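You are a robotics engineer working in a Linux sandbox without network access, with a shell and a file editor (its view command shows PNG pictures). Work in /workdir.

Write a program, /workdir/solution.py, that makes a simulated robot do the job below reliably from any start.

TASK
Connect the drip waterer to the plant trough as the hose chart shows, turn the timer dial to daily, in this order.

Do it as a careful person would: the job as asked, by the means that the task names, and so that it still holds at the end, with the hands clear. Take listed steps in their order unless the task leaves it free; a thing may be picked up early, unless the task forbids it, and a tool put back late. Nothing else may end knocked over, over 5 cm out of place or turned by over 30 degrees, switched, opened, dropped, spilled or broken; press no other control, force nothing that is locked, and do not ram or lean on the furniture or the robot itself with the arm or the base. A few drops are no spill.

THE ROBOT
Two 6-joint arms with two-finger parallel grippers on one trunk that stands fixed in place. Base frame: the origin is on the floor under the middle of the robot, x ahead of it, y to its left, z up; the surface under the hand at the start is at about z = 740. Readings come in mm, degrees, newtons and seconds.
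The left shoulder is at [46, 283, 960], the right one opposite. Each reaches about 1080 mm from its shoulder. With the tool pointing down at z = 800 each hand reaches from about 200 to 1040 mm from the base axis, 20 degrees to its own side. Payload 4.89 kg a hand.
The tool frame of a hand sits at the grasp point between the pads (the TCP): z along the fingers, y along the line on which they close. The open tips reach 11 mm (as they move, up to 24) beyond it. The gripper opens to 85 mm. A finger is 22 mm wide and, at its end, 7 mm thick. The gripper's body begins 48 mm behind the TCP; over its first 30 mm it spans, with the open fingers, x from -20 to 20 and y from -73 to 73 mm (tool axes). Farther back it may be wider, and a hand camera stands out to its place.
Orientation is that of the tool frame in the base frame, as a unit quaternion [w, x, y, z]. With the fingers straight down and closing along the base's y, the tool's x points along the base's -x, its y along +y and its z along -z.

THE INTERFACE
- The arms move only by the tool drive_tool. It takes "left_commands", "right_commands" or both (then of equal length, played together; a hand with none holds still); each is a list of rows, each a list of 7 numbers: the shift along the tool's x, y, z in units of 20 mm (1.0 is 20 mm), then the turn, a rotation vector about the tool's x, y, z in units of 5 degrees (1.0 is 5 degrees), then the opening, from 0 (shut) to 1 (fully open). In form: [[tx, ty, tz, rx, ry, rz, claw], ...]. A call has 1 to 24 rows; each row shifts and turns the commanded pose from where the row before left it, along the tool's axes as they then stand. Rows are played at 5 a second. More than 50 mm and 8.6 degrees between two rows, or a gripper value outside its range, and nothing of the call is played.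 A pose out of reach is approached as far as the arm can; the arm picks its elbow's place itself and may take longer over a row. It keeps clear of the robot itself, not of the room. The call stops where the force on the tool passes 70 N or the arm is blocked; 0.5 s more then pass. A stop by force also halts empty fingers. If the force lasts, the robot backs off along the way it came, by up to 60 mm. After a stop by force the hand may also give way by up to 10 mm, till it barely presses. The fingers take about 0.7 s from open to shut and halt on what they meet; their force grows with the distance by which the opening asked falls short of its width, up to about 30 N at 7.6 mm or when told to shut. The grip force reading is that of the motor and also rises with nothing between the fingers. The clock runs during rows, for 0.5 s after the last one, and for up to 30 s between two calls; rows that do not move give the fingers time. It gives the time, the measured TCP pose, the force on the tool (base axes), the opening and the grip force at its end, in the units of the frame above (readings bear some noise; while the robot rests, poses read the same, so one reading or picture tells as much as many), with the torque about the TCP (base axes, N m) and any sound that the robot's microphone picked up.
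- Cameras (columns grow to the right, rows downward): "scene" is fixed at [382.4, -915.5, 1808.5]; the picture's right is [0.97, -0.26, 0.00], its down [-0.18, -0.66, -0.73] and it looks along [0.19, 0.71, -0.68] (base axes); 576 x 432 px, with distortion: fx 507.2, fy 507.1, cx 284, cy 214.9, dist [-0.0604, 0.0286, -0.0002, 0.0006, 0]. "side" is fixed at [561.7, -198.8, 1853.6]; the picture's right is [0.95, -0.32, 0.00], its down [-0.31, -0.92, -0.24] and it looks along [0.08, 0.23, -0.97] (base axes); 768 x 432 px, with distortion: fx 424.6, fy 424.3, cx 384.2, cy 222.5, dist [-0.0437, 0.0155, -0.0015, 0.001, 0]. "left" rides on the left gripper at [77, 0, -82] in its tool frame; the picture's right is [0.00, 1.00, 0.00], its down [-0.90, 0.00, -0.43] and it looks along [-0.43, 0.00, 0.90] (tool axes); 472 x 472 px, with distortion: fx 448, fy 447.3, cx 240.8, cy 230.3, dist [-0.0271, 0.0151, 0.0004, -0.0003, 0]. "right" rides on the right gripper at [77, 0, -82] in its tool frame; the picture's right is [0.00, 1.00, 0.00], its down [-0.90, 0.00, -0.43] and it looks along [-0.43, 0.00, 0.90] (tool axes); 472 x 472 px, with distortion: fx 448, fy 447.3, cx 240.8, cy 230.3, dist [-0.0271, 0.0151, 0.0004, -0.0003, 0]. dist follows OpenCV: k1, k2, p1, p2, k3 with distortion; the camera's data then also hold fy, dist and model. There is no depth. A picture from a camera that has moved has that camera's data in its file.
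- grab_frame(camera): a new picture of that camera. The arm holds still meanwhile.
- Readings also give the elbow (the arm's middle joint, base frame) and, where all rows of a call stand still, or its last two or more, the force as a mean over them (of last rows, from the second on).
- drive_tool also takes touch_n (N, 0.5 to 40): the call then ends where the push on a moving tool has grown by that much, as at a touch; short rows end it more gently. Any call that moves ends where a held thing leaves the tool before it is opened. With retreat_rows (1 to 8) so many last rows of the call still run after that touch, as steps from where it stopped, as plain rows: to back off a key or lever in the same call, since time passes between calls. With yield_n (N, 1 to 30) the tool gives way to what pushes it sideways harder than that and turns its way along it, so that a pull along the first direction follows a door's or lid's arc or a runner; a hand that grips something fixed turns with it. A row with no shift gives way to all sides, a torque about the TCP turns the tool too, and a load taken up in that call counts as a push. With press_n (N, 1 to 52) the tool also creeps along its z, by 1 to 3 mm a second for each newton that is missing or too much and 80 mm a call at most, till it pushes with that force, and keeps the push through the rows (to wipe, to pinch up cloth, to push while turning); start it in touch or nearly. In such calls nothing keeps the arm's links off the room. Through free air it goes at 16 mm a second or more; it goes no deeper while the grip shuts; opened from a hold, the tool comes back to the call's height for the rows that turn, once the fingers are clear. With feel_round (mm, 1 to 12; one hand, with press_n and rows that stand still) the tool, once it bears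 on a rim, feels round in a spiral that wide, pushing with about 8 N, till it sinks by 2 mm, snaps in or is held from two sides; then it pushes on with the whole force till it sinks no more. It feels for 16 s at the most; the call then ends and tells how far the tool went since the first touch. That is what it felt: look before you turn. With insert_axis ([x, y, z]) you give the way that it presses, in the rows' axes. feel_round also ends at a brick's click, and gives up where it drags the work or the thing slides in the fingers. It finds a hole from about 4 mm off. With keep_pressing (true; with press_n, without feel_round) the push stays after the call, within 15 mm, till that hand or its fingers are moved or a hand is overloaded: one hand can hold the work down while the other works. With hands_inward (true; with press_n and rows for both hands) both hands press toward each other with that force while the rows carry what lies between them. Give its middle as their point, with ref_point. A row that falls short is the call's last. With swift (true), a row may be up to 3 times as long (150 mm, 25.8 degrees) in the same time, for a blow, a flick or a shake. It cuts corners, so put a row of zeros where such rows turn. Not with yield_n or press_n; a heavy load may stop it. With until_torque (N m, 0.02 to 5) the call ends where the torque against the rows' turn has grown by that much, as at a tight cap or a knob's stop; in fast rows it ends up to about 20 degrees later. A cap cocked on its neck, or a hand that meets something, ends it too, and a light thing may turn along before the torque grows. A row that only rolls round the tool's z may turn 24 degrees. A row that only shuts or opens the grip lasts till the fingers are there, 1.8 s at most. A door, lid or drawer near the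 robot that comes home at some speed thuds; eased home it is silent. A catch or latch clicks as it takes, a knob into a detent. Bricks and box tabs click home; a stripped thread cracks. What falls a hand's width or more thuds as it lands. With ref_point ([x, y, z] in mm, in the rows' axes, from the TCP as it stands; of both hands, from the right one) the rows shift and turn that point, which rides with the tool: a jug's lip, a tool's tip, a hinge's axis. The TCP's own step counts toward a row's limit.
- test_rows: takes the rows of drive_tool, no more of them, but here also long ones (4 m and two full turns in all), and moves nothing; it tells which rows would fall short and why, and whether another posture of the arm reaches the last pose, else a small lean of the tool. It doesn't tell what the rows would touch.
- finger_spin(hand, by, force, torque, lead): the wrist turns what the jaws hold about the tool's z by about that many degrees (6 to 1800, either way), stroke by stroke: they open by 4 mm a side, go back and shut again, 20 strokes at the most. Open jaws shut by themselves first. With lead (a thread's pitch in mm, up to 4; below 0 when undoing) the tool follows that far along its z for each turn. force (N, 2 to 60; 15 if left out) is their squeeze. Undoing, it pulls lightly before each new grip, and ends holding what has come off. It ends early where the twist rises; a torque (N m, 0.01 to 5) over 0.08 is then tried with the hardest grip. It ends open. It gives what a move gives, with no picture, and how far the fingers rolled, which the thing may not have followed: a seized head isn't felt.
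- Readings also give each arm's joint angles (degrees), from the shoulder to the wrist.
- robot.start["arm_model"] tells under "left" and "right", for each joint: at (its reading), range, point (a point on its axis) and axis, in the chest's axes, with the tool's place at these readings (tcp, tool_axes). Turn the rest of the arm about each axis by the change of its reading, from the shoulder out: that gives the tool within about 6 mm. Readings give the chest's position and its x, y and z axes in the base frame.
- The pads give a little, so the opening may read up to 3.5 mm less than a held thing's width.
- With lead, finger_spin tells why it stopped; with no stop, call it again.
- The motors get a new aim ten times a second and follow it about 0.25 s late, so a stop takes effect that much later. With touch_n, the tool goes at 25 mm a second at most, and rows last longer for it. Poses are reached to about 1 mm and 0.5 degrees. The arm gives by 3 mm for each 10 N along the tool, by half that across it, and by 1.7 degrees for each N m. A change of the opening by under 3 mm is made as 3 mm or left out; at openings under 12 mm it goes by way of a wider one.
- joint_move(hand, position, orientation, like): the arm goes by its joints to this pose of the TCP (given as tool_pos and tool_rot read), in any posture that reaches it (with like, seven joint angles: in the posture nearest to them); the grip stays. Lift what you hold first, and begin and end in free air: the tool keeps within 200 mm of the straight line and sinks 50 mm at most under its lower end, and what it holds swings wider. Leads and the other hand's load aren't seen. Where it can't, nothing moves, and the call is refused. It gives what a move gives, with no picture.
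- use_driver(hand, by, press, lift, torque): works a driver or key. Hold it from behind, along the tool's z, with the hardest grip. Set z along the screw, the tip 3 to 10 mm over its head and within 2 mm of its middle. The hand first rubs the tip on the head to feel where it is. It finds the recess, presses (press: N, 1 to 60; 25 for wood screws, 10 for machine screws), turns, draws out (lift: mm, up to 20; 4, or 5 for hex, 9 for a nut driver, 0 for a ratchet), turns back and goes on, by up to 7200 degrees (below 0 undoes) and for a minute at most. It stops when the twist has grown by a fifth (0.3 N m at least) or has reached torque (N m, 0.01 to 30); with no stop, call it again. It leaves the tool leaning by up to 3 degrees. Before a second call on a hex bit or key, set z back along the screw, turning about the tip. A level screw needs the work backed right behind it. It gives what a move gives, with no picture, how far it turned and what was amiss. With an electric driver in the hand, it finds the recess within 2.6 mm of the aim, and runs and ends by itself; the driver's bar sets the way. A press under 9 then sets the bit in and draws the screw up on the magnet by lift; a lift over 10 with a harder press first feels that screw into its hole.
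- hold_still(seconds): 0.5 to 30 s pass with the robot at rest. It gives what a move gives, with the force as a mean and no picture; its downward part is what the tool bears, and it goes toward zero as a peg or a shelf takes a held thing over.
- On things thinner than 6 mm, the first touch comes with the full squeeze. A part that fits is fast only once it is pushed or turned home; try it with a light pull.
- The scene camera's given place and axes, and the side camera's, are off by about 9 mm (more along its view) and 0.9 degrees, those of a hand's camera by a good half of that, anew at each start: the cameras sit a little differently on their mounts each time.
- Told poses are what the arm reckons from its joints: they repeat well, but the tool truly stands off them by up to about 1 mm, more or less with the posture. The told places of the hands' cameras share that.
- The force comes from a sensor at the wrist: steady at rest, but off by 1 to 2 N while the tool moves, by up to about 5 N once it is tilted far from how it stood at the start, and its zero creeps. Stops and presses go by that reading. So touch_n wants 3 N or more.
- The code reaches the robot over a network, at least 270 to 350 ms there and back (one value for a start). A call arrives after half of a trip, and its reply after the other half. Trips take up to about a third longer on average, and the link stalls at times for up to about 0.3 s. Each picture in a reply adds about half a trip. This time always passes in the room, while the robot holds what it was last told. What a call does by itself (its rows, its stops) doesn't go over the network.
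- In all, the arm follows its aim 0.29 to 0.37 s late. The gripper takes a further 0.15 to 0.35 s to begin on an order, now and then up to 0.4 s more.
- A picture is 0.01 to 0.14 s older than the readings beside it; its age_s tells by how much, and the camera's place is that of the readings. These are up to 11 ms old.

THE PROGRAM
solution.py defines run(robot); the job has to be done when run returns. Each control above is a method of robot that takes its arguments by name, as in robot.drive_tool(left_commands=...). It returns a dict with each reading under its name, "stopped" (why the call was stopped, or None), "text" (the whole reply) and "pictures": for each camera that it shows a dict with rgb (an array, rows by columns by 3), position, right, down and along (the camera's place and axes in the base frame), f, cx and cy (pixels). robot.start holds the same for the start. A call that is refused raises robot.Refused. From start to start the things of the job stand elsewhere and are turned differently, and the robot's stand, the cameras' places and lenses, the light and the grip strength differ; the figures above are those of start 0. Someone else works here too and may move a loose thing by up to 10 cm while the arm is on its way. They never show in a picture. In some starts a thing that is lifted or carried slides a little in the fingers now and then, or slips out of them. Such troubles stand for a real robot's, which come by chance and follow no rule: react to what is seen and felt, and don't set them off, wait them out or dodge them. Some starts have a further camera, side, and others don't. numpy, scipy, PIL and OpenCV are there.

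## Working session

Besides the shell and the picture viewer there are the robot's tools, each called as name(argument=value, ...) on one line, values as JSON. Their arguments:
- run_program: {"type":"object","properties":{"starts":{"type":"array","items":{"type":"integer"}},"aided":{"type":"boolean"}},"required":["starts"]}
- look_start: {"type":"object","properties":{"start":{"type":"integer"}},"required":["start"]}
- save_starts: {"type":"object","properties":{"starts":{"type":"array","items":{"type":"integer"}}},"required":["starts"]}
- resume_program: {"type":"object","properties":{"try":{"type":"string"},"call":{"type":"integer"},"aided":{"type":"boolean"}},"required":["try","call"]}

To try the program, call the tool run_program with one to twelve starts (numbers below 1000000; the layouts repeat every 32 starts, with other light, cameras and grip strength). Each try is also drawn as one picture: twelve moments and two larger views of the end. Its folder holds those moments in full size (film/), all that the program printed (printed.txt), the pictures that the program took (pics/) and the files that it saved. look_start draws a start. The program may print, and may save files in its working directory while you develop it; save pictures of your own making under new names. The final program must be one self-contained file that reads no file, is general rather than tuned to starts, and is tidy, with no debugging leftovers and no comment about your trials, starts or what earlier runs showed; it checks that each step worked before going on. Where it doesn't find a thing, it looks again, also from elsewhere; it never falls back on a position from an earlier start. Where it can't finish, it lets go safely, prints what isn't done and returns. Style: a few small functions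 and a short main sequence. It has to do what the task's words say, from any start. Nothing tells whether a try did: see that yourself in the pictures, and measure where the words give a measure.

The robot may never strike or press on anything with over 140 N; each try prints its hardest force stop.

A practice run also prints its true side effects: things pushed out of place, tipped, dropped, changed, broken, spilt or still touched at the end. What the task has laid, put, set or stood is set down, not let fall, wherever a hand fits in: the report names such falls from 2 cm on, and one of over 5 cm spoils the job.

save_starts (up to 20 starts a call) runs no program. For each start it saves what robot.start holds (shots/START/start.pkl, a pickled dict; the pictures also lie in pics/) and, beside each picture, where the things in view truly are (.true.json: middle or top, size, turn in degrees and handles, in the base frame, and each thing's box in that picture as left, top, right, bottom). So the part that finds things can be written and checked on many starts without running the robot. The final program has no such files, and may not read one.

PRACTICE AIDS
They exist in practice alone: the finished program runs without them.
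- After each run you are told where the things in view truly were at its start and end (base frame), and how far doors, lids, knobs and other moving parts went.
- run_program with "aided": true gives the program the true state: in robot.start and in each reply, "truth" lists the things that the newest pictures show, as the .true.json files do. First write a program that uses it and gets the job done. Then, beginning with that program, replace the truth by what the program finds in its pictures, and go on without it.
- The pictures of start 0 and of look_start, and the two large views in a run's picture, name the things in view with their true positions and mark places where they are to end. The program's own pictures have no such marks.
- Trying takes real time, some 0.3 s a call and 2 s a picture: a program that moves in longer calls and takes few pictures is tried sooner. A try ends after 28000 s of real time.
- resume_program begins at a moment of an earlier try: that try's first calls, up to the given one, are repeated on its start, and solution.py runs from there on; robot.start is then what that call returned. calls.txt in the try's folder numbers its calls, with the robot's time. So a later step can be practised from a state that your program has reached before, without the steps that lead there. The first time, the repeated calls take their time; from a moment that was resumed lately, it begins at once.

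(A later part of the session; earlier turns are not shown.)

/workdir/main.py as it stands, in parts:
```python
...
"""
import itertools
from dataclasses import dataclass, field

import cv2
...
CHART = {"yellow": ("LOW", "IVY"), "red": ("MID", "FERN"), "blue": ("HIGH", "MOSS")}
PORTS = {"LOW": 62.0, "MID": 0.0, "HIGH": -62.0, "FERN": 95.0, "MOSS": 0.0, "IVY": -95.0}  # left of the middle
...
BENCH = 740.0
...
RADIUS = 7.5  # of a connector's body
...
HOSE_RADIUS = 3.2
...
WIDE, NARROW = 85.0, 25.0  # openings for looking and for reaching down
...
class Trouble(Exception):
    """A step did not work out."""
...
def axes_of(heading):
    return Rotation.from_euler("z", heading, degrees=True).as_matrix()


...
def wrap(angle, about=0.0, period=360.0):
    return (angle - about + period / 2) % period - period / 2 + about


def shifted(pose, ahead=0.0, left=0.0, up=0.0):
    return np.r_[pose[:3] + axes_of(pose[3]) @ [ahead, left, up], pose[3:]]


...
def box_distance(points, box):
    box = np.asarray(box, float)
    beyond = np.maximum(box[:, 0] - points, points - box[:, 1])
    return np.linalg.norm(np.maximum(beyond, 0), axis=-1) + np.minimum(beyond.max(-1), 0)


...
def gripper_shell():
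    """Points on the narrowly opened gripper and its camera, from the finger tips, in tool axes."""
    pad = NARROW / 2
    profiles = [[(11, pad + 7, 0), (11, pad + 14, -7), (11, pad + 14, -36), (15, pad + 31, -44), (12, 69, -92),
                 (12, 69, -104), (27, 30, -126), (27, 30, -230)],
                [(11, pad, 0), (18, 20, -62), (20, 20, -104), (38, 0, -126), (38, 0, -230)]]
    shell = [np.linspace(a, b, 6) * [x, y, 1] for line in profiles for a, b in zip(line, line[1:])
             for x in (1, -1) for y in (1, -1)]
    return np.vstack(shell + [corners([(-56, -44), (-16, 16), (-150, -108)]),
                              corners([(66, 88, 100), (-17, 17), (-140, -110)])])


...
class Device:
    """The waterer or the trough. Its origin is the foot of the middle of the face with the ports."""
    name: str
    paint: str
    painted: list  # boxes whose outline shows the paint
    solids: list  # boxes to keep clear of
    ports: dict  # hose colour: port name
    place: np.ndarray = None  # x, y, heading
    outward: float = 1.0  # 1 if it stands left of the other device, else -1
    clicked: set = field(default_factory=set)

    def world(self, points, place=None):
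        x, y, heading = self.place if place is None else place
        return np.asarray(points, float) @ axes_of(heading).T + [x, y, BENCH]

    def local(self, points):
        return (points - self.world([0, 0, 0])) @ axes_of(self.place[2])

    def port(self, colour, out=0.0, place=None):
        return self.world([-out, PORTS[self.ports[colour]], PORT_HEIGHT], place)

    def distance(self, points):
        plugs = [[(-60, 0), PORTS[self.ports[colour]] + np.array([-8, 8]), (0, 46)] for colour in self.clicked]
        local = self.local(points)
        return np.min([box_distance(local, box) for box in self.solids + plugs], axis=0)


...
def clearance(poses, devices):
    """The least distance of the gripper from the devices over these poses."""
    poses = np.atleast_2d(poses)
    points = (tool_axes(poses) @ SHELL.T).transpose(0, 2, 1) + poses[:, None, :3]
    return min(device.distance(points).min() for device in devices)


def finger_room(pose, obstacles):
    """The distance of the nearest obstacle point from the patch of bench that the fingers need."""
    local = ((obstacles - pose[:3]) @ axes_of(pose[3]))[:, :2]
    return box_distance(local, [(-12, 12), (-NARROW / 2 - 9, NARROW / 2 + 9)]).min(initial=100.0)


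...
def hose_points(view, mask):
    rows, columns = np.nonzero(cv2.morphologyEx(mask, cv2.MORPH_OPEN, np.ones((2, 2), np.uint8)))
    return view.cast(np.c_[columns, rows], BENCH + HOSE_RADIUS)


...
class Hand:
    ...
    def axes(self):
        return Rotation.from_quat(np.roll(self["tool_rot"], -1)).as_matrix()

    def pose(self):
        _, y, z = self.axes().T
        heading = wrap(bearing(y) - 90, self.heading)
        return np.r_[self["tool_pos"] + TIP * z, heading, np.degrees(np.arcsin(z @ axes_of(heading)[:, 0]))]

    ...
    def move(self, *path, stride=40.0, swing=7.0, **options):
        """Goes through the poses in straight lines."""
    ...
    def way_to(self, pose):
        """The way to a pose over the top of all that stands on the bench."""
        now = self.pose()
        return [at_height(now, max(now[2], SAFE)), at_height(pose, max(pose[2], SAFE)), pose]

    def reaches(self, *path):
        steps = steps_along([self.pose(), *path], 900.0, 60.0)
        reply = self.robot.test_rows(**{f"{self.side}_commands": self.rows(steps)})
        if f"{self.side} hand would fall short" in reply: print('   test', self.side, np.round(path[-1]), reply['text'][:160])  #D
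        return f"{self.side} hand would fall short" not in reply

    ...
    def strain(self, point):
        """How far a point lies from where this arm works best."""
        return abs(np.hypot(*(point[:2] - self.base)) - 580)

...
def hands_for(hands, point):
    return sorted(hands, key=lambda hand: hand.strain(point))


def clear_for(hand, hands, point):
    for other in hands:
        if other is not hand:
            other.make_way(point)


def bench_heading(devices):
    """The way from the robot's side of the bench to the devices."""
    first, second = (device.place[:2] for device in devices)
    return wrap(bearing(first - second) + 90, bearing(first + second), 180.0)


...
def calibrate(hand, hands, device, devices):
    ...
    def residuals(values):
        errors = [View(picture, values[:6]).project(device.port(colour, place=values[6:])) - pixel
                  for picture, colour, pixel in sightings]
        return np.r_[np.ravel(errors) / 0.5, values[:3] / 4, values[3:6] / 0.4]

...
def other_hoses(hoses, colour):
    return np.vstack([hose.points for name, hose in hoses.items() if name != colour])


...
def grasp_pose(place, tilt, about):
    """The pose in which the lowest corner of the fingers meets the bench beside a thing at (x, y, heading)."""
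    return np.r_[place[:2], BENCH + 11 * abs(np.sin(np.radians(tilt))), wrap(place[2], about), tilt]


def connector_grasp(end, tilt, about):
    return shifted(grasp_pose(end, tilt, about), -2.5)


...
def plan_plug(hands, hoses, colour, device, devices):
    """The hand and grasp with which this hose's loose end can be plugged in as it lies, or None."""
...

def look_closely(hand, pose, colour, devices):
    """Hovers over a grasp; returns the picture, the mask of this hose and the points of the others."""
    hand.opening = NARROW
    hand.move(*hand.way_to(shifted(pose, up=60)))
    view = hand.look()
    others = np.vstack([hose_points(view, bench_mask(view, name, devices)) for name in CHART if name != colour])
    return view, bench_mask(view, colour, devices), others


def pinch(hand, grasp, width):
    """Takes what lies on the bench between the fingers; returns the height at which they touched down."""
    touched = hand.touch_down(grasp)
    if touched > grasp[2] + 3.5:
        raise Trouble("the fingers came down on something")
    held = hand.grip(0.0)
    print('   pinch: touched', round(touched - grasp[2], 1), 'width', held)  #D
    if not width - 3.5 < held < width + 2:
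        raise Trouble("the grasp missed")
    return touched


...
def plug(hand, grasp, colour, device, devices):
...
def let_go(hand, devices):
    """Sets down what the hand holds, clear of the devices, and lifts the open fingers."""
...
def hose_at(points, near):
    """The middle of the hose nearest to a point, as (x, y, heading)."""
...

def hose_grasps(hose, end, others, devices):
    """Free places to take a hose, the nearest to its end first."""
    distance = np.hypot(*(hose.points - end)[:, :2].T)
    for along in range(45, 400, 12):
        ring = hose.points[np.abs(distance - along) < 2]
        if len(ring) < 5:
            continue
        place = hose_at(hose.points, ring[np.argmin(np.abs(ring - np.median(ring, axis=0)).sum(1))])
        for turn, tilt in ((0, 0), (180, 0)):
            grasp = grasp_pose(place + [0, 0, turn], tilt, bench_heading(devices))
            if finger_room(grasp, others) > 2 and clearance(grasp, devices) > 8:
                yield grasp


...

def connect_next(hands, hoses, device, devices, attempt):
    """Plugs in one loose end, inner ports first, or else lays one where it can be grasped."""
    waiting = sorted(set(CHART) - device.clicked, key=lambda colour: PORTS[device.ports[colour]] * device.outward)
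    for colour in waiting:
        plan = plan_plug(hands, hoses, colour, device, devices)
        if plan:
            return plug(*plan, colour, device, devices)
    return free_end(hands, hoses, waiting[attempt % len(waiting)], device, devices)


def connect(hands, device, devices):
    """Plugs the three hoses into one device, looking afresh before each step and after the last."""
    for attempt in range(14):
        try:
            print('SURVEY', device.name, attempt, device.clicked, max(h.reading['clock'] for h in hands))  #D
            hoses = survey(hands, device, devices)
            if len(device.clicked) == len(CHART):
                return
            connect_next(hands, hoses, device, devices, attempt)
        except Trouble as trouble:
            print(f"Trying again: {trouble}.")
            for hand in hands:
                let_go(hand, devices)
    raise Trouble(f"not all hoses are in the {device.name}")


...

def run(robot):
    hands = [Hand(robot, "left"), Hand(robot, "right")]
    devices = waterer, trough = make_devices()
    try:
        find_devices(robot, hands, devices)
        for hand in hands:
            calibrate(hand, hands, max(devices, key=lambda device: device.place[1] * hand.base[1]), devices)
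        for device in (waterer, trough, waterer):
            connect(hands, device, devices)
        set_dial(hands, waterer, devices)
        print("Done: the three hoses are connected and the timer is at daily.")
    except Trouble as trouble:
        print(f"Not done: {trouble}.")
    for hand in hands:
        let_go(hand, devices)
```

```bash
cd /workdir && python3 - <<'E'
s=open('main.py').read()
def rep(a,b,n=1):
    global s
    assert s.count(a)>=1,a
    s=s.replace(a,b)
rep('import itertools\n','import itertools\nfrom collections import Counter\n')
rep('''    """Points on the narrowly opened gripper and its camera, from the finger tips, in tool axes."""
    pad = NARROW / 2
''','''    """Points on the half opened gripper and its camera, from the finger tips, in tool axes."""
    pad = 19.0
''')
rep('''    clicked: set = field(default_factory=set)
''','''    clicked: set = field(default_factory=set)
    tries: Counter = field(default_factory=Counter)
''')
rep('''def finger_room(pose, obstacles):''','''def finger_room(pose, obstacles, opening=NARROW):''')
rep('''(-NARROW / 2 - 9, NARROW / 2 + 9)]''','''(-opening / 2 - 9, opening / 2 + 9)]''')
rep('values[:3] / 4, values[3:6] / 0.4]','values[:3] / [4, 4, 8], values[3:6] / 0.4]')
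rep('''def look_closely(hand, pose, colour, devices):
    """Hovers over a grasp; returns the picture, the mask of this hose and the points of the others."""
    hand.opening = NARROW
''','''def look_closely(hand, pose, colour, devices, opening=NARROW):
    """Hovers over a grasp; returns the picture, the mask of this hose and the points of the others."""
    hand.opening = opening
''')
rep('''def pinch(hand, grasp, width):
    """Takes what lies on the bench between the fingers; returns the height at which they touched down."""
''','''def pinch(hand, grasp, least):
    """Takes what lies on the bench between the fingers, which has to be at least this thick."""
''')
rep('''    if not width - 3.5 < held < width + 2:
        raise Trouble("the grasp missed")
    return touched
''','''    if not least - 3.5 < held < 2 * RADIUS + 2:
        raise Trouble("the grasp missed")
''')
a=s.index('def hose_grasps('); b=s.index('def connect(hands')
s=s[:a]+'''def hose_grasps(points, end, others, devices):
    """Free ways to take a hose, those near its end and square to it first.

    Each is a grasp, the angle by which that is skewed against the hose, and the opening that it needs."""
    distance, ways = np.hypot(*(points - end)[:, :2].T), []
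    for along in [0, *range(40, 400, 12)]:
        ring = points[np.abs(distance - along) < 3]
        if len(ring) < 5:
            continue
        place = hose_at(points, ring[np.argmin(np.abs(ring - np.median(ring, axis=0)).sum(1))]) if along else end
        width = 2 * (HOSE_RADIUS if along else RADIUS)
        for skew, turn, tilt in itertools.product((0, 25, -25, 45, -45), (0, 180), (0, 25)):
            opening = 22 * abs(np.tan(np.radians(skew))) + width / np.cos(np.radians(skew)) + 10
            grasp = grasp_pose(place + [0, 0, turn + skew], tilt, bench_heading(devices))
            swung = abs(grasp[3] - bench_heading(devices))
            if opening < 45 and swung < 140:
                ways.append((along + 1.5 * abs(skew) + 0.3 * tilt + 0.05 * swung, grasp, skew, opening))
    for _, grasp, skew, opening in sorted(ways, key=lambda way: way[0]):
        if finger_room(grasp, others, opening) > 1 and clearance(grasp, devices) > 6:
            yield grasp, skew, opening


def best_shift(hands, grasp, skew, end, others, device, devices):
    """Where to lay the grasped hose so that its end comes to lie free, within reach and turned to the port."""
    heading, best = bench_heading(devices), (-np.inf, None)

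    def depth(point):
        return (device.place - point[:3])[:2] @ axes_of(heading)[:2, 0]

    for ahead, aside, turn in itertools.product(range(-160, 121, 16), range(-100, 1, 20), (-30, -15, 0, 15, 30)):
        laid = grasp + np.r_[axes_of(heading) @ [ahead, aside * device.outward, 0], turn - skew, 0]
        moved = np.r_[(laid[:3] + axes_of(turn) @ (end - grasp[:3]))[:2], end[2] + turn]
        after = connector_grasp(moved, 15.0, heading)
        score = (3 * min(finger_room(after, others), 20) + min(finger_room(laid, others), 5)
                 - max(min(hand.strain(after) for hand in hands) - 240, 0)
                 - max(max(depth(moved), depth(laid)) - max(depth(end) - 30, 190), 0)
                 - 0.5 * max(abs(after[3] - heading) - 80, 0) - 0.1 * abs(ahead) - 0.2 * abs(aside) - 0.3 * abs(turn))
        if score + 80 > best[0] and np.hypot(ahead, aside) > 25 and clearance(laid, devices) > 10:
            best = max(best, (score + 2 * min(clearance(after, devices), 40), laid), key=lambda item: item[0])
    return best[1]


def free_end(hands, hoses, colour, device, devices):
    """Takes a hose near its end and lays that end where it can be grasped."""
    points, end, others = hoses[colour].points, hoses[colour].end, other_hoses(hoses, colour)
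    for other in devices:
        if colour in other.clicked:
            points = points[np.hypot(*(points - other.port(colour))[:, :2].T) > 160]
    if len(points) < 100:
        raise Trouble(f"the {colour} hose was not found")
    if end is None:
        heading = bench_heading(devices) + 90 * device.outward
        end = hose_at(points, points[np.argmax(points @ axes_of(heading)[:, 0])])
        end[2] = wrap(end[2], heading, 180.0)
    for grasp, skew, opening in itertools.islice(hose_grasps(points, end, others, devices), 12):
        laid = best_shift(hands, grasp, skew, end, others, device, devices)
        for hand in hands_for(hands, grasp):
            if laid is None or hand.strain(grasp) > 420:
                continue
            clear_for(hand, hands, grasp)
            if hand.reaches(*hand.way_to(shifted(grasp, up=-5)), laid, shifted(laid, up=150)):
                print('   SHIFT', colour, hand.side, grasp.round(), skew, laid.round(), 'end', end.round())  #D
                pick_hose(hand, grasp, skew, opening, colour, devices)
                return lay_hose(hand, laid, min(20 + 0.4 * np.hypot(*(end - grasp[:3])[:2]), 60), devices)
    raise Trouble(f"the {colour} hose can't be taken anywhere")


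def pick_hose(hand, grasp, skew, opening, colour, devices):
    view, mask, others = look_closely(hand, grasp, colour, devices, opening)
    points = hose_points(view, mask)
    if len(points) < 100:
        raise Trouble(f"the {colour} hose is not where it was seen")
    place = hose_at(points, grasp)
    seen = np.r_[place[:2], grasp[2:]]
    print('   close hose', (seen - grasp).round(1), wrap(place[2] + skew - grasp[3], 0, 180).round(), finger_room(seen, others, opening).round(1), clearance(seen, devices).round(1))  #D
    if (np.hypot(*(seen - grasp)[:2]) > 15 or abs(wrap(place[2] + skew - grasp[3], 0, 180)) > 25
            or finger_room(seen, others, opening) < -2 or clearance(seen, devices) < 2):
        raise Trouble(f"the {colour} hose does not lie free where it was seen")
    pinch(hand, seen, 2 * HOSE_RADIUS)


def lay_hose(hand, laid, lift, devices):
    """Lifts the held hose over the others, turning only once it is on its way, and sets it down."""
    lifted, laid = shifted(hand.pose(), up=lift), shifted(laid, up=lift)
    hand.move(lifted, np.r_[(lifted + laid)[:3] / 2, lifted[3:]], laid, stride=15.0, swing=5.0, touch_n=8)
    let_go(hand, devices)


# ---------------------------------------------------------------- the job

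def connect_next(hands, hoses, device, devices):
    """Plugs in one loose end, or else lays one where it can be grasped.

    Ends close before the ports come first, since plugged hoses would lie over them."""
    def distance(colour):
        end = hoses[colour].end
        before = [(-150, 0), (min(PORTS[name] for name in device.ports.values()) - 40,
                              max(PORTS[name] for name in device.ports.values()) + 40)]
        if end is None:
            return 300.0
        local = device.local(np.r_[end[:2], BENCH])[:2]
        return max(box_distance(local, before), 0) - local[0] / 3

    waiting = sorted(set(CHART) - device.clicked, key=lambda colour: distance(colour) + 30 * device.tries[colour])
    for colour in waiting:
        plan = plan_plug(hands, hoses, colour, device, devices)
        if plan:
            device.tries[colour] += 1
            return plug(*plan, colour, device, devices)
        if distance(colour) < 55 and device.tries[colour] < 3:
            break
    device.tries[waiting[0]] += 1
    return free_end(hands, hoses, waiting[0], device, devices)


'''+s[b:]
rep('connect_next(hands, hoses, device, devices, attempt)','connect_next(hands, hoses, device, devices)')
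rep("def run(robot):\n","def run(robot):\n    np.set_printoptions(precision=2, suppress=True, linewidth=200)  #D\n")
open('main.py','w').write(s)
E
python3 -c "import main" && cp main.py solution.py
```

```text
(no output)
```

run_program(starts=[0,4,17,31])

```text
start 0: the program ran to its end; ended at 387 s after 194 calls; force stops 0; side effects: none; picture: runs/007_start0/film.png
truly, at the start (base frame, mm): yellow hose middle [582.0, 15.0, 744.0]; yellow connector middle [582.0, 304.0, 747.0], turned -6.0 degrees; yellow connector middle [581.0, -273.0, 747.0], turned -7.0 degrees; red hose middle [502.0, -22.0, 744.0]; red connector middle [513.0, 266.0, 747.0], turned -7.0 degrees; red connector middle [492.0, -310.0, 747.0], turned -9.0 degrees; blue hose middle [636.0, -65.0, 744.0]; blue connector middle [604.0, 221.0, 747.0], turned 0.0 degrees; blue connector middle [669.0, -352.0, 747.0], turned -3.0 degrees; timer dial middle [709.0, 201.0, 879.0], turned to 0.0 degrees (shut 0.0, open 180.0); plant trough middle [713.0, -109.0, 815.0], turned -85.0 degrees
truly, at the end (base frame, mm): yellow hose middle [556.0, 10.0, 760.0]; yellow connector middle [655.0, 237.0, 778.0], turned 129.0 degrees; yellow connector middle [654.0, -208.0, 778.0], turned 76.0 degrees; red hose middle [506.0, 83.0, 757.0]; red connector middle [657.0, 176.0, 778.0], turned -121.0 degrees; red connector middle [639.0, -20.0, 778.0], turned 115.0 degrees; blue hose middle [532.0, -20.0, 758.0]; blue connector middle [658.0, 114.0, 778.0], turned -95.0 degrees; blue connector middle [647.0, -114.0, 778.0], turned -79.0 degrees; timer dial middle [710.0, 201.0, 879.0], turned to 90.4 degrees (shut 0.0, open 180.0); drip waterer middle [723.0, 177.0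, 805.0], turned -88.0 degrees; plant trough middle [713.0, -109.0, 815.0], turned -85.0 degrees; hose chart middle [972.0, -34.0, 873.0], turned -84.0 degrees
truly, parts that move: timer dial turns from 0 (shut) to 180 (open) degrees: 0 at the start, 0 to 90.4 on the way, 90.4 at the end; kit box lid flap turns from 90 (shut) to 0 (open) degrees: 0 at the start, 0 to 0 on the way, 0 at the end; kit box lid turns from 90 (shut) to 0 (open) degrees: 0 at the start, 0 to 0 on the way, 0 at the end; kit box left lid wing turns from 90 (shut) to 0 (open) degrees: 0 at the start, 0 to 0 on the way, 0 at the end; kit box right lid wing turns from 90 (shut) to 0 (open) degrees: 0 at the start, 0 to 0 on the way, 0 at the end
pose is now the measured one']
   PUSH blue trough 20 short -1.5 snap [-11.   -0.3  -1.2]
SURVEY trough 2 {'blue', 'yellow'} 316.8
   locate trough [ 660.1 -112.8    4.7    0.7] moved [4.4 0.8 0. ] 1.0 376
   in_port {'yellow': np.float64(0.8414376321353065), 'red': np.float64(0.0), 'blue': np.float64(0.7885835095137421)}
   connector [ 469.9 -263.7  -70.7] 1.0 0.93
   plan red right [ 469. -261.  743.  -71.   15.] room 100.0 gap 90.5
   connector [ 468.8 -262.7  -70. ] 0.95 0.93
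   close look [-1.1  1.   0.   0.6  0. ] room 100.0
       330.7 right [ 468.  -260.2  742.8  -70.1   14.8] [-0.3  1.2 -0.1] ["stopped in row 10 (right hand): the force on the tool changed by as much as was asked; the commanded pose now lies on the row's line, as far along as the tool got"]
   pinch: touched -0.0 width 14.8
   held red expected [2.7 0.  3.1 0. ] seat [ 2.6 -0.6  3.2 -0.2] 0.71
   held red expected [ 2.6 -0.6  3.2 -0.2] seat [ 2.4 -0.2  3.  -0.4] 0.58
   hole FERN 0.99 0.2 [-0.8 -2. ]
   held red expected [ 2.4 -0.2  3.1  0. ] seat [2.4 0.  3.  0.2] 0.56
   hole FERN 0.96 0.27 [0.4 0. ]
       347.7 right [634.7 -20.2 775.6   4.7  12.5] [ 0.8  1.7 -1.2] ['the right tool went since the first touch: [10.6, 1.3, 0.9]', 'heard: snap', 'stopped in row 3 (right hand): it sank and bears again, or is held from two sides; the commanded pose is now the measured one']
   PUSH red trough 20 short -1.1 snap [-11.4  -0.2   0.6]
SURVEY trough 3 {'blue', 'red', 'yellow'} 351.1
   locate trough [ 660.7 -113.     4.5    0.8] moved [ 4.4  0.6 -0.2] 1.0 365
   in_port {'yellow': np.float64(0.8326271186440678), 'red': np.float64(0.8473581213307241), 'blue': np.float64(0.7887931034482759)}
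SURVEY waterer 0 {'blue', 'red', 'yellow'} 354.1
   locate waterer [668.3 176.7   1.3  -1.9] moved [ 0.2  0.3 -0. ] 1.0 389
   in_port {'yellow': np.float64(0.8571428571428571), 'red': np.float64(0.8604651162790697), 'blue': np.float64(0.897029702970297)}
   locate waterer [668.  176.5   1.3  -1.2] moved [-0.3 -0.2 -0. ] 1.0 800
   dial [10.69 -0.38  0.  ] (2.3763437271118164, 14.643988609313965) -0.08894467324228117
   dial width 12.0 [ 3.8  0.2 -0.5]
       378.3 left [710.4 201.1 877.7   1.1  -0. ] [ 5.5 -1.6 -0.8] ['heard: click']
   turned [ 5.5 -1.6 -0.8] [-0.06 -0.28  0.03]
   locate waterer [667.8 176.5   1.4  -1. ] moved [-0.2  0.1  0.1] 1.0 800
   dial [11.69 -0.49  0.  ] (15.08786678314209, 2.9523091316223145) 89.56480160446392
Done: the three hoses are connected and the timer is at daily.

start 4: the program ran to its end; ended at 418 s after 206 calls; force stops 0; side effects: none; picture: runs/007_start4/film.png
truly, at the start (base frame, mm): yellow hose middle [468.0, -358.0, 745.0]; yellow connector middle [403.0, -77.0, 747.0], turned 4.0 degrees; yellow connector middle [553.0, -634.0, 748.0], turned 112.0 degrees; red hose middle [328.0, -334.0, 744.0]; red connector middle [346.0, -46.0, 747.0], turned -8.0 degrees; red connector middle [311.0, -622.0, 747.0], turned -11.0 degrees; blue hose middle [513.0, -432.0, 744.0]; blue connector middle [514.0, -142.0, 747.0], turned -11.0 degrees; blue connector middle [508.0, -720.0, 747.0], turned -21.0 degrees; timer dial middle [622.0, -182.0, 879.0], turned to 0.0 degrees (shut 0.0, open 180.0)
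truly, at the end (base frame, mm): yellow hose middle [465.0, -371.0, 760.0]; yellow connector middle [565.0, -149.0, 778.0], turned 129.0 degrees; yellow connector middle [564.0, -590.0, 778.0], turned 74.0 degrees; red hose middle [432.0, -301.0, 759.0]; red connector middle [570.0, -210.0, 778.0], turned -156.0 degrees; red connector middle [581.0, -401.0, 778.0], turned 95.0 degrees; blue hose middle [434.0, -400.0, 756.0]; blue connector middle [575.0, -272.0, 778.0], turned -150.0 degrees; blue connector middle [573.0, -496.0, 778.0], turned 151.0 degrees; timer dial middle [622.0, -182.0, 879.0], turned to 90.2 degrees (shut 0.0, open 180.0); drip waterer middle [637.0, -205.0, 805.0], turned -85.0 degrees; plant trough middle [639.0, -502.0, 815.0], turned -95.0 degrees; hose chart middle [839.0, -471.0, 873.0], turned -92.0 degrees
truly, parts that move: timer dial turns from 0 (shut) to 180 (open) degrees: 0 at the start, 0 to 90.2 on the way, 90.2 at the end; kit box lid flap turns from 90 (shut) to 0 (open) degrees: 0 at the start, 0 to 0 on the way, 0 at the end; kit box left lid wing turns from 90 (shut) to 0 (open) degrees: 0 at the start, 0 to 0 on the way, 0 at the end; kit box right lid wing turns from 90 (shut) to 0 (open) degrees: 0 at the start, 0 to 0 on the way, 0 at the end; kit box lid turns from 90 (shut) to 0 (open) degrees: 0 at the start, 0 to 0 on the way, 0 at the end
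 at its end (1 is at the shoulder); short by 4.0 mm and 1.0 degrees)']
SURVEY trough 4 {'yellow', 'red'} 343.3
   locate trough [ 587.1 -497.8   -5.3   -0.5] moved [-0.1 -0.1  0. ] 1.0 274
   in_port {'yellow': np.float64(0.8493723849372385), 'red': np.float64(0.8859470468431772), 'blue': np.float64(0.0)}
   connector [ 477.8 -703.1  -57.3] 1.0 0.96
   plan blue right [ 476. -701.  743.  -57.   15.] room 95.9 gap 42.4
   connector [ 477.  -702.6  -56.8] 1.0 0.95
   close look [-0.8  0.5  0.   0.5  0. ] room 100.0
       358.5 right [ 475.5 -700.5  742.7  -56.7   15. ] [-0.4 -0.6  0.6] ["stopped in row 10 (right hand): the force on the tool changed by as much as was asked; the commanded pose now lies on the row's line, as far along as the tool got"]
   pinch: touched -0.1 width 14.9
   held blue expected [2.4 0.  3.6 0. ] seat [ 2.2 -0.4  3.6 -0.4] 0.6
   held blue expected [ 2.2 -0.4  3.6 -0.4] seat [ 1.9 -1.   3.  -3.8] 0.62
   hole MOSS 0.98 0.24 [-0.8 -1.6]
   held blue expected [ 1.7 -1.   3.1  0. ] seat [ 1.6 -1.3  3.  -0.9] 0.45
   hole MOSS 0.9 0.28 [-0.4  0. ]
       379.9 right [ 569.9 -496.2  774.8   -5.1   14.1] [-1.5  0.2 -0.9] ['the right tool went since the first touch: [14.9, 0.1, 0.0]', 'heard: snap', 'stopped in row 3 (right hand): it sank and bears again, or is held from two sides; the commanded pose is now the measured one']
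   PUSH blue trough 20 short 0.0 snap [-12.5   0.8  -0.2]
SURVEY trough 5 {'blue', 'yellow', 'red'} 383.6
   locate trough [ 587.1 -497.3   -5.3   -0.4] moved [ 3.1  1.  -0.1] 1.0 252
   in_port {'yellow': np.float64(0.825), 'red': np.float64(0.8634453781512605), 'blue': np.float64(0.7936170212765957)}
SURVEY waterer 0 {'blue', 'yellow', 'red'} 386.4
   locate waterer [ 582.9 -209.7    4.7   -2.1] moved [ 0.2 -0.2  0.1] 1.0 391
   in_port {'yellow': np.float64(0.8776371308016878), 'red': np.float64(0.8647540983606558), 'blue': np.float64(0.9122448979591836)}
   locate waterer [ 582.9 -210.2    4.7   -1. ] moved [ 0.1 -0.5 -0.1] 1.0 804
   dial [10.98 -0.53  0.  ] (3.018707752227783, 14.946258544921875) 0.15209795944616644
   dial width 11.9 [-5.8 -0.9  1.7]
       407.6 right [ 621.9 -182.3  878.4    4.5    0.1] [-4.4 -1.2 -0.1] ['heard: click']
   turned [-4.4 -1.2 -0.1] [ 0.   -0.36  0.01]
   locate waterer [ 583.  -210.2    4.6   -1.3] moved [ 0.1 -0.  -0. ] 1.0 804
   dial [11.55 -0.58  0.  ] (15.314026832580566, 2.4099056720733643) 89.32383543840632
Done: the three hoses are connected and the timer is at daily.

start 17: the program ran to its end; ended at 448 s after 218 calls; force stops 0; side effects: none; picture: runs/007_start17/film.png
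truly, at the start (base frame, mm): yellow hose middle [801.0, 2.0, 744.0]; yellow connector middle [595.0, 204.0, 747.0], turned 39.0 degrees; yellow connector middle [1007.0, -200.0, 747.0], turned 39.0 degrees; red hose middle [551.0, -32.0, 744.0]; red connector middle [345.0, 169.0, 747.0], turned 41.0 degrees; red connector middle [757.0, -234.0, 747.0], turned 39.0 degrees; blue hose middle [696.0, 18.0, 744.0]; blue connector middle [509.0, 238.0, 747.0], turned 34.0 degrees; blue connector middle [884.0, -201.0, 747.0], turned 31.0 degrees; timer dial middle [664.0, 243.0, 879.0], turned to 0.0 degrees (shut 0.0, open 180.0)
truly, at the end (base frame, mm): yellow hose middle [696.0, 6.0, 761.0]; yellow connector middle [601.0, 227.0, 778.0], turned -166.0 degrees; yellow connector middle [927.0, -74.0, 778.0], turned 123.0 degrees; red hose middle [624.0, 30.0, 760.0]; red connector middle [647.0, 187.0, 778.0], turned 149.0 degrees; red connector middle [808.0, 73.0, 778.0], turned -130.0 degrees; blue hose middle [687.0, -33.0, 756.0]; blue connector middle [693.0, 146.0, 778.0], turned -100.0 degrees; blue connector middle [868.0, -1.0, 778.0], turned -168.0 degrees; timer dial middle [664.0, 243.0, 879.0], turned to 90.3 degrees (shut 0.0, open 180.0); drip waterer middle [691.0, 237.0, 805.0], turned -41.0 degrees; hose chart middle [902.0, 342.0, 873.0], turned -46.0 degrees; plant trough middle [920.0, 41.0, 815.0], turned -51.0 degrees
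truly, parts that move: timer dial turns from 0 (shut) to 180 (open) degrees: 0 at the start, 0 to 90.3 on the way, 90.3 at the end; kit box lid flap turns from 90 (shut) to 0 (open) degrees: 0 at the start, 0 to 0 on the way, 0 at the end; kit box lid turns from 90 (shut) to 0 (open) degrees: 0 at the start, 0 to 0 on the way, 0 at the end; kit box left lid wing turns from 90 (shut) to 0 (open) degrees: 0 at the start, 0 to 0 on the way, 0 at the end; kit box right lid wing turns from 90 (shut) to 0 (open) degrees: 0 at the start, 0 to 0 on the way, 0 at the end
es; the commanded pose is now the measured one']
   PUSH blue trough 20 short -0.2 snap [-12.3  -0.5   1.7]
SURVEY trough 2 {'blue', 'yellow'} 374.2
   locate trough [876.6   9.7  39.1   0. ] moved [ 1.3  4.7 -0. ] 1.0 214
   in_port {'yellow': np.float64(0.7672413793103449), 'red': np.float64(0.0), 'blue': np.float64(0.6897321428571429)}
   connector [ 796.9 -269.8  -29.3] 1.0 0.92
   plan red right [ 795. -269.  743.  -29.   15.] room 100.0 gap 131.4
   connector [ 795.9 -269.9  -29.2] 0.95 0.93
   close look [-1.  -0.1  0.   0.1  0. ] room 100.0
       387.8 right [ 793.5 -268.6  742.4  -29.3   14.9] [-0.1  0.4  1.4] ["stopped in row 10 (right hand): the force on the tool changed by as much as was asked; the commanded pose now lies on the row's line, as far along as the tool got"]
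   pinch: touched -0.4 width 14.7
   held red expected [2.4 0.  3.9 0. ] seat [ 2.5 -0.7  3.9 -0.6] 0.61
   held red expected [ 2.5 -0.7  3.9 -0.6] seat [ 2.5  0.4  3.9 -1.6] 0.45
   hole FERN 0.99 0.22 [-2.8 -2. ]
   held red expected [2.4 0.4 4.  0. ] seat [2.2 0.4 3.9 1. ] 0.45
   hole FERN 0.93 0.29 [0. 0.]
       405.6 right [804.4  69.6 775.1  39.3  11.6] [-1.1 -1.6 -0.3] ['the right tool went since the first touch: [8.6, 7.1, 1.7]', 'heard: snap', 'stopped in row 3 (right hand): it sank and bears again, or is held from two sides; the commanded pose is now the measured one']
   PUSH red trough 20 short -0.7 snap [-11.8  -0.2   1. ]
SURVEY trough 3 {'blue', 'yellow', 'red'} 409.2
   locate trough [876.9  10.8  39.    0. ] moved [ 1.8  5.9 -0.2] 1.0 198
   in_port {'yellow': np.float64(0.7477876106194691), 'red': np.float64(0.7653508771929824), 'blue': np.float64(0.6764044943820224)}
SURVEY waterer 0 {'blue', 'yellow', 'red'} 412.4
   locate waterer [652.5 195.4  48.7  -1.4] moved [0.2 0.2 0. ] 1.0 336
   in_port {'yellow': np.float64(0.9020408163265307), 'red': np.float64(0.9046653144016227), 'blue': np.float64(0.9354838709677419)}
   locate waterer [652.9 195.8  48.5  -0.9] moved [ 0.4  0.4 -0.2] 1.0 775
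   dial [10.55 -0.78  0.  ] (2.9929163455963135, 15.309523582458496) -0.07104700387520779
   dial width 11.9 [-1.1  0.7  1.6]
       438.6 left [664.6 243.5 878.6  48.5   0.1] [3.4 0.2 0.7] ['heard: click']
   turned [3.4 0.2 0.7] [ 0.2  -0.27  0.  ]
   locate waterer [653.1 195.5  48.7  -0.6] moved [ 0.2 -0.3  0.2] 1.0 777
   dial [11.9  -0.64  0.  ] (15.203218460083008, 2.964846611022949) 89.28073112472407
Done: the three hoses are connected and the timer is at daily.

start 31: the program ran to its end; ended at 606 s after 266 calls; force stops 0; side effects: none; picture: runs/007_start31/film.png
truly, at the start (base frame, mm): yellow hose middle [567.0, 158.0, 745.0]; yellow connector middle [335.0, 327.0, 747.0], turned 50.0 degrees; yellow connector middle [823.0, 37.0, 748.0], turned 177.0 degrees; red hose middle [618.0, -47.0, 744.0]; red connector middle [385.0, 122.0, 747.0], turned 50.0 degrees; red connector middle [853.0, -215.0, 747.0], turned 47.0 degrees; blue hose middle [644.0, 82.0, 746.0]; blue connector middle [402.0, 239.0, 747.0], turned -123.0 degrees; blue connector middle [870.0, -94.0, 747.0], turned -116.0 degrees; timer dial middle [558.0, 282.0, 879.0], turned to 0.0 degrees (shut 0.0, open 180.0); drip waterer middle [585.0, 277.0, 805.0], turned -39.0 degrees
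truly, at the end (base frame, mm): yellow hose middle [589.0, 86.0, 751.0]; yellow connector middle [522.0, 303.0, 777.0], turned -152.0 degrees; yellow connector middle [831.0, -1.0, 748.0], turned -174.0 degrees; red hose middle [550.0, 6.0, 758.0]; red connector middle [569.0, 263.0, 778.0], turned -41.0 degrees; red connector middle [697.0, -223.0, 748.0], turned -132.0 degrees; blue hose middle [683.0, 45.0, 752.0]; blue connector middle [615.0, 223.0, 778.0], turned -138.0 degrees; blue connector middle [930.0, -66.0, 747.0], turned 55.0 degrees; timer dial middle [586.0, 319.0, 879.0], turned to 0.0 degrees (shut 0.0, open 180.0); drip waterer middle [612.0, 313.0, 805.0], turned -41.0 degrees; plant trough middle [831.0, 130.0, 815.0], turned -44.0 degrees; hose chart middle [883.0, 379.0, 873.0], turned -46.0 degrees
truly, parts that move: timer dial turns from 0 (shut) to 180 (open) degrees: 0 at the start, 0 to 0 on the way, 0 at the end
locate waterer [548.7 237.   50.4  -3.1] moved [-1.7  2.8 -0.5] 1.0 439
   in_port {'yellow': np.float64(0.8742138364779874), 'red': np.float64(0.0), 'blue': np.float64(0.8637274549098196)}
   connector [469.6 163.3  83.1] 1.0 0.9
   plan red left [469. 161. 743.  83.  15.] room -10.2 gap 31.9
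   plan red left [469. 161. 745.  83.  25.] room -10.2 gap 34.7
   plan red right [469. 161. 743.  83.  15.] room -10.2 gap 31.9
   plan red right [469. 161. 745.  83.  25.] room -10.2 gap 34.7
   SHIFT red right [451.  65. 740.  74.   0.] 0 [434.  38. 740. 104.   0.] end [470. 163.  83.]
   close hose [-0.2 -0.6  0.   0.   0. ] -1.0 2.4 101.5
       526.3 right [450.9  64.6 740.8  73.6  -0.2] [0.3 0.4 0.7] ["stopped in row 9 (right hand): the force on the tool changed by as much as was asked; the commanded pose now lies on the row's line, as far along as the tool got"]
   pinch: touched 0.8 width 4.4
SURVEY waterer 13 {'yellow', 'blue'} 544.8
   locate waterer [548.8 237.1  50.4  -2.9] moved [ 0.1  0.1 -0. ] 1.0 420
   in_port {'yellow': np.float64(0.8565400843881856), 'red': np.float64(0.0), 'blue': np.float64(0.8636363636363636)}
   connector [411.7 135.7 105.4] 1.0 0.96
   plan red left [412. 133. 743. 105.  15.] room 22.1 gap 76.3
   connector [412.  134.9 105. ] 0.99 0.94
   close look [ 0.3 -0.9  0.  -0.4  0. ] room 22.3
       563.0 left [411.9 132.1 742.6 105.4  14.6] [ 0.4 -0.1  1.9] ["stopped in row 9 (left hand): the force on the tool changed by as much as was asked; the commanded pose now lies on the row's line, as far along as the tool got"]
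   pinch: touched -0.3 width 15.0
   held red expected [2.7 0.  3.5 0. ] seat [2.5 0.4 3.4 0. ] 0.7
   held red expected [2.5 0.4 3.4 0. ] seat [ 2.5  0.1  3.2 -1. ] 0.6
   hole MID 0.83 0.27 [-0.8 -0.8]
   held red expected [2.5 0.1 3.2 0. ] seat [ 2.6 -0.1  3.2  0.5] 0.62
   hole MID 0.94 0.31 [0. 0.]
       580.2 left [536.8 220.2 776.1  50.2  12. ] [-1.  -1.2  0.2] ['the left tool went since the first touch: [3.9, 5.0, 1.6]', 'stopped in row 3 (left hand): it sank and bears again, or is held from two sides; the commanded pose is now the measured one']
   PUSH red waterer 20 short 4.2 None [-16.7   0.2   1.3]
   PUSH red waterer 26 short 4.2 None [-16.7   0.2   1.6]
       599.1 left [566.3 260.2 773.8  49.    6.4] [-10.7 -13.1   0.9] ['the left tool went since the first touch: [29.9, 42.4, -2.4]', 'heard: snap']
   PUSH red waterer 30 short -45.4 snap [32.9  2.9 -1.1]
Not done: not all hoses are in the waterer.
```

```bash
cd /workdir; cat > tools/log.sh <<'E'
#!/bin/bash
# condensed log
grep -v -e 'stopped in row .*changed by as much' -e '^   hole' -e '^   held' -e in_port -e '^   connector' "$1/printed.txt" | sed -e "s/; the commanded pose is now the measured one//" -e "s/'stopped in row 3 ([a-z]* hand): it sank and bears again, or is held from two sides'/SANK/" -e "s/the [a-z]* tool went since the first touch/went/" | cut -c1-${2:-190}
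E
chmod +x tools/log.sh; tools/log.sh runs/007_start31
```

```text
   locate waterer [545.3 236.5  51.   -7.7] moved [-5.2 13.1 -3.8] 1.0 496
   locate trough [794.4  99.7  45.5   0. ] moved [-4.5 51.8 -9.3] 1.0 214
CALIB left [ -6.22   1.58  -7.46   0.07  -0.18   0.16 550.18 234.15  51.08] was [545.3 236.5  51. ] 11 rms 0.085
CALIB right [ -0.89  -1.64   2.31  -0.43  -0.14   0.17 791.96  88.55  45.81] was [794.4  99.7  45.5] 10 rms 0.075
SURVEY waterer 0 set() 50.5
   locate waterer [549.5 235.9  51.   -3.1] moved [-0.7  1.7 -0.1] 1.0 434
   plan blue left [404. 237. 743. 147.  15.] room 10.7 gap 18.2
   close look [ 1.5  0.2  0.  -0.7  0. ] room 8.9
   pinch: touched -0.1 width 15.0
Trying again: the HIGH port is not where it was seen.
SURVEY waterer 1 set() 89.4
   locate waterer [549.6 235.9  51.   -2.9] moved [ 0.1  0.  -0. ] 1.0 423
   plan red left [376. 105. 743. 156.  15.] room -9.3 gap 134.2
   plan red left [376. 105. 745. 156.  25.] room -9.3 gap 130.0
   plan red right [376. 105. 743. 156.  15.] room -9.3 gap 134.2
   plan red right [376. 105. 745. 156.  25.] room -9.3 gap 130.0
   plan yellow left [340. 322. 743. 142.  15.] room 100.0 gap 44.4
   close look [2.  0.1 0.  0.2 0. ] room 100.0
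   pinch: touched -0.2 width 15.0
       117.9 left [492.9 261.6 775.2  51.3  12. ] [-0.9 -1.1  0.3] ['went: [7.1, 8.9, 1.6]', 'heard: snap', SANK]
   PUSH yellow waterer 20 short -0.1 snap [-12.4  -0.2   0.2]
SURVEY waterer 2 {'yellow'} 121.2
   locate waterer [549.5 235.9  51.   -3. ] moved [-0.6  1.9 -0. ] 1.0 421
   plan red left [371.  96. 743. 151.  15.] room -11.6 gap 99.8
   plan red left [371.  96. 745. 151.  25.] room -11.6 gap 100.1
   plan red right [371.  96. 743. 151.  15.] room -11.6 gap 99.8
   plan red right [371.  96. 745. 151.  25.] room -11.6 gap 100.1
   plan blue left [391. 103. 743. 146.  15.] room -11.0 gap 88.5
   plan blue left [391. 103. 745. 146.  25.] room -11.0 gap 90.3
   plan blue right [391. 103. 743. 146.  15.] room -11.0 gap 88.5
   plan blue right [391. 103. 745. 146.  25.] room -11.0 gap 90.3
   SHIFT red left [527.   3. 740. 139.   0.] 0 [637.  -8. 740. 124.   0.] end [369.  98. 151.]
   close hose [-0.3 -1.5  0.   0.   0. ] -1.0 4.5 128.6
   pinch: touched 0.2 width 5.1
SURVEY waterer 3 {'yellow'} 158.4
   locate waterer [549.5 235.9  50.9  -2.7] moved [-0.1 -0.1 -0.1] 1.0 393
   plan red left [466.  50. 743. 168.  15.] room -10.7 gap 117.7
   plan red left [466.  50. 745. 168.  25.] room -10.7 gap 110.2
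   plan red right [466.  50. 743. 168.  15.] room -10.7 gap 117.7
   plan red right [466.  50. 745. 168.  25.] room -10.7 gap 110.2
   plan blue left [388. 100. 743. 155.  15.] room 44.8 gap 88.8
   test left [575. 170. 928.  51.  15.] left hand would fall short: row 3, 4, 5 (row 3: joint 6 at its end (1 is at the shoulder); short by 11.0 mm and 6.0 degrees; another posture of the ar
   plan blue left [388. 100. 745. 155.  25.] room 44.8 gap 89.7
   test left [575. 170. 928.  51.  25.] left hand would fall short: row 3, 4, 5 (row 3: joint 6 at its end (1 is at the shoulder); short by 11.0 mm and 6.0 degrees; another posture of the ar
   plan blue right [388. 100. 743. 155.  15.] room 44.8 gap 88.8
   close look [ 1.3 -2.   0.  -0.2  0. ] room 41.6
   pinch: touched 0.1 width 15.0
       199.3 right [589.3 183.3 775.4  51.   12. ] [-1.3 -1.5  0.6] ['went: [6.8, 8.2, 2.0]', 'heard: snap', SANK]
   PUSH blue waterer 20 short -0.3 snap [-12.2   0.5   0.8]
SURVEY waterer 4 {'yellow', 'blue'} 202.7
   locate waterer [549.9 236.2  50.9  -3. ] moved [-0.2  3.6  0.1] 1.0 435
   plan red left [463.  53. 743. 161.  15.] room -4.3 gap 72.5
   plan red left [463.  53. 745. 161.  25.] room -4.3 gap 66.3
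   plan red right [463.  53. 743. 161.  15.] room -4.3 gap 72.5
   plan red right [463.  53. 745. 161.  25.] room -4.3 gap 66.3
   SHIFT red right [606. -12. 740. -26.   0.] 0 [683. -40. 740. -56.   0.] end [461.  54. 161.]
   close hose [-1.4 -2.   0.   0.   0. ] 2.0 1.9 115.4
   pinch: touched 0.5 width 5.1
SURVEY waterer 5 {'yellow', 'blue'} 245.9
   locate waterer [549.6 236.   51.   -2.7] moved [-0.3 -0.2  0. ] 1.0 407
   plan red left [540.  26. 743. 157.  15.] room -11.4 gap 71.1
   plan red left [540.  26. 745. 157.  25.] room -11.4 gap 75.1
   plan red right [540.  26. 743. 157.  15.] room -11.4 gap 71.1
   plan red right [540.  26. 745. 157.  25.] room -11.4 gap 75.1
   SHIFT red right [604.  -8. 740. -27.   0.] 0 [679.  39. 740. -42.   0.] end [537.  27. 157.]
   close hose [-1.8 -1.7  0.   0.   0. ] -2.0 0.6 110.8
   pinch: touched 0.7 width 4.8
SURVEY waterer 6 {'yellow', 'blue'} 285.9
   locate waterer [549.3 236.1  50.9  -2.9] moved [-0.3  0.1 -0.1] 1.0 431
   plan red left [624.  91. 743. 137.  15.] room 33.2 gap 42.1
   close look [ 0.2 -0.2  0.  -0.1  0. ] room 35.3
   pinch: touched -0.1 width 15.0
Trying again: the MID port is not where it was seen.
SURVEY waterer 7 {'yellow', 'blue'} 323.4
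   locate waterer [549.6 236.2  50.9  -3.1] moved [0.3 0.1 0. ] 1.0 442
   plan red left [467. 162. 743.  94.  15.] room -11.7 gap 36.1
   plan red left [467. 162. 745.  94.  25.] room -11.7 gap 35.1
   plan red right [467. 162. 743.  94.  15.] room -11.7 gap 36.1
   plan red right [467. 162. 745.  94.  25.] room -11.7 gap 35.1
   SHIFT red left [491.  19. 740.  99.   0.] 0 [500.  -5. 740. 129.   0.] end [467. 165.  94.]
   close hose [-0.7 -0.7  0.   0.   0. ] 0.0 10.5 107.8
   pinch: touched 0.2 width 4.8
SURVEY waterer 8 {'yellow', 'blue'} 355.7
   locate waterer [549.7 236.1  50.9  -2.9] moved [ 0.1 -0.2  0. ] 1.0 438
       373.4 right [ 349.3  185.6 1091.8  143.9   -5. ] [ 1.  -0.1  0.3] ['right hand out of reach, approached as far as the arm can: row 11 (row 11: the arm would meet the other arm; short 
Trying again: the right hand fell short.
SURVEY waterer 9 {'yellow', 'blue'} 375.6
   locate waterer [549.6 236.   51.   -2.8] moved [-0.1 -0.   0.1] 1.0 420
       397.9 right [ 348.8  187.2 1091.1  144.4   -4.5] [ 0.3 -0.8 -0.2] ['right hand out of reach, approached as far as the arm can: row 11 (row 11: the arm would meet the other arm; short 
Trying again: the right hand fell short.
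SURVEY waterer 10 {'yellow', 'blue'} 400.0
   locate waterer [549.7 235.9  50.9  -2.7] moved [ 0.1 -0.2 -0.1] 1.0 390
   plan red left [472. 137. 743.  90.  15.] room -11.9 gap 35.7
   plan red left [472. 137. 745.  90.  25.] room -11.9 gap 40.0
   plan red right [472. 137. 743.  90.  15.] room -11.9 gap 35.7
   plan red right [472. 137. 745.  90.  25.] room -11.9 gap 40.0
   SHIFT red left [488.  29. 740.  91.   0.] 0 [574. -23. 740.  76.   0.] end [472. 139.  90.]
   close hose [-1.3 -0.9  0.   0.   0. ] 2.0 2.5 105.6
   pinch: touched 0.2 width 4.8
SURVEY waterer 11 {'yellow', 'blue'} 443.4
   locate waterer [549.5 235.9  50.9  -3. ] moved [-0.2  0.   0. ] 1.0 440
   plan red left [567.  86. 743.  96.  15.] room 4.3 gap 50.3
   close look [ 0.1 -0.9  0.  -1.1  0. ] room 18.9
   pinch: touched 0.1 width 15.0
       476.9 left [537.1 219.  775.5  49.7  15.1] [-0.4 -0.7  0. ] ['went: [3.1, 4.0, 1.5]', SANK]
   PUSH red waterer 20 short 5.4 None [-17.9   0.7   1.1]
   PUSH red waterer 26 short 5.3 None [-17.8   1.1   1.3]
       496.9 left [535.9 219.8 774.9  49.2  15.9] [  0.8 -12.1  -5. ] ['went: [-1.1, -0.8, -1.0]']
   PUSH red waterer 30 short 5.6 None [-18.1   2.1   0.4]
Trying again: the red connector did not click into the waterer.
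SURVEY waterer 12 {'yellow', 'blue'} 508.7
   locate waterer [548.7 237.   50.4  -3.1] moved [-1.7  2.8 -0.5] 1.0 439
   plan red left [469. 161. 743.  83.  15.] room -10.2 gap 31.9
   plan red left [469. 161. 745.  83.  25.] room -10.2 gap 34.7
   plan red right [469. 161. 743.  83.  15.] room -10.2 gap 31.9
   plan red right [469. 161. 745.  83.  25.] room -10.2 gap 34.7
   SHIFT red right [451.  65. 740.  74.   0.] 0 [434.  38. 740. 104.   0.] end [470. 163.  83.]
   close hose [-0.2 -0.6  0.   0.   0. ] -1.0 2.4 101.5
   pinch: touched 0.8 width 4.4
SURVEY waterer 13 {'yellow', 'blue'} 544.8
   locate waterer [548.8 237.1  50.4  -2.9] moved [ 0.1  0.1 -0. ] 1.0 420
   plan red left [412. 133. 743. 105.  15.] room 22.1 gap 76.3
   close look [ 0.3 -0.9  0.  -0.4  0. ] room 22.3
   pinch: touched -0.3 width 15.0
       580.2 left [536.8 220.2 776.1  50.2  12. ] [-1.  -1.2  0.2] ['went: [3.9, 5.0, 1.6]', SANK]
   PUSH red waterer 20 short 4.2 None [-16.7   0.2   1.3]
   PUSH red waterer 26 short 4.2 None [-16.7   0.2   1.6]
       599.1 left [566.3 260.2 773.8  49.    6.4] [-10.7 -13.1   0.9] ['went: [29.9, 42.4, -2.4]', 'heard: snap']
   PUSH red waterer 30 short -45.4 snap [32.9  2.9 -1.1]
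Not done: not all hoses are in the waterer.
```

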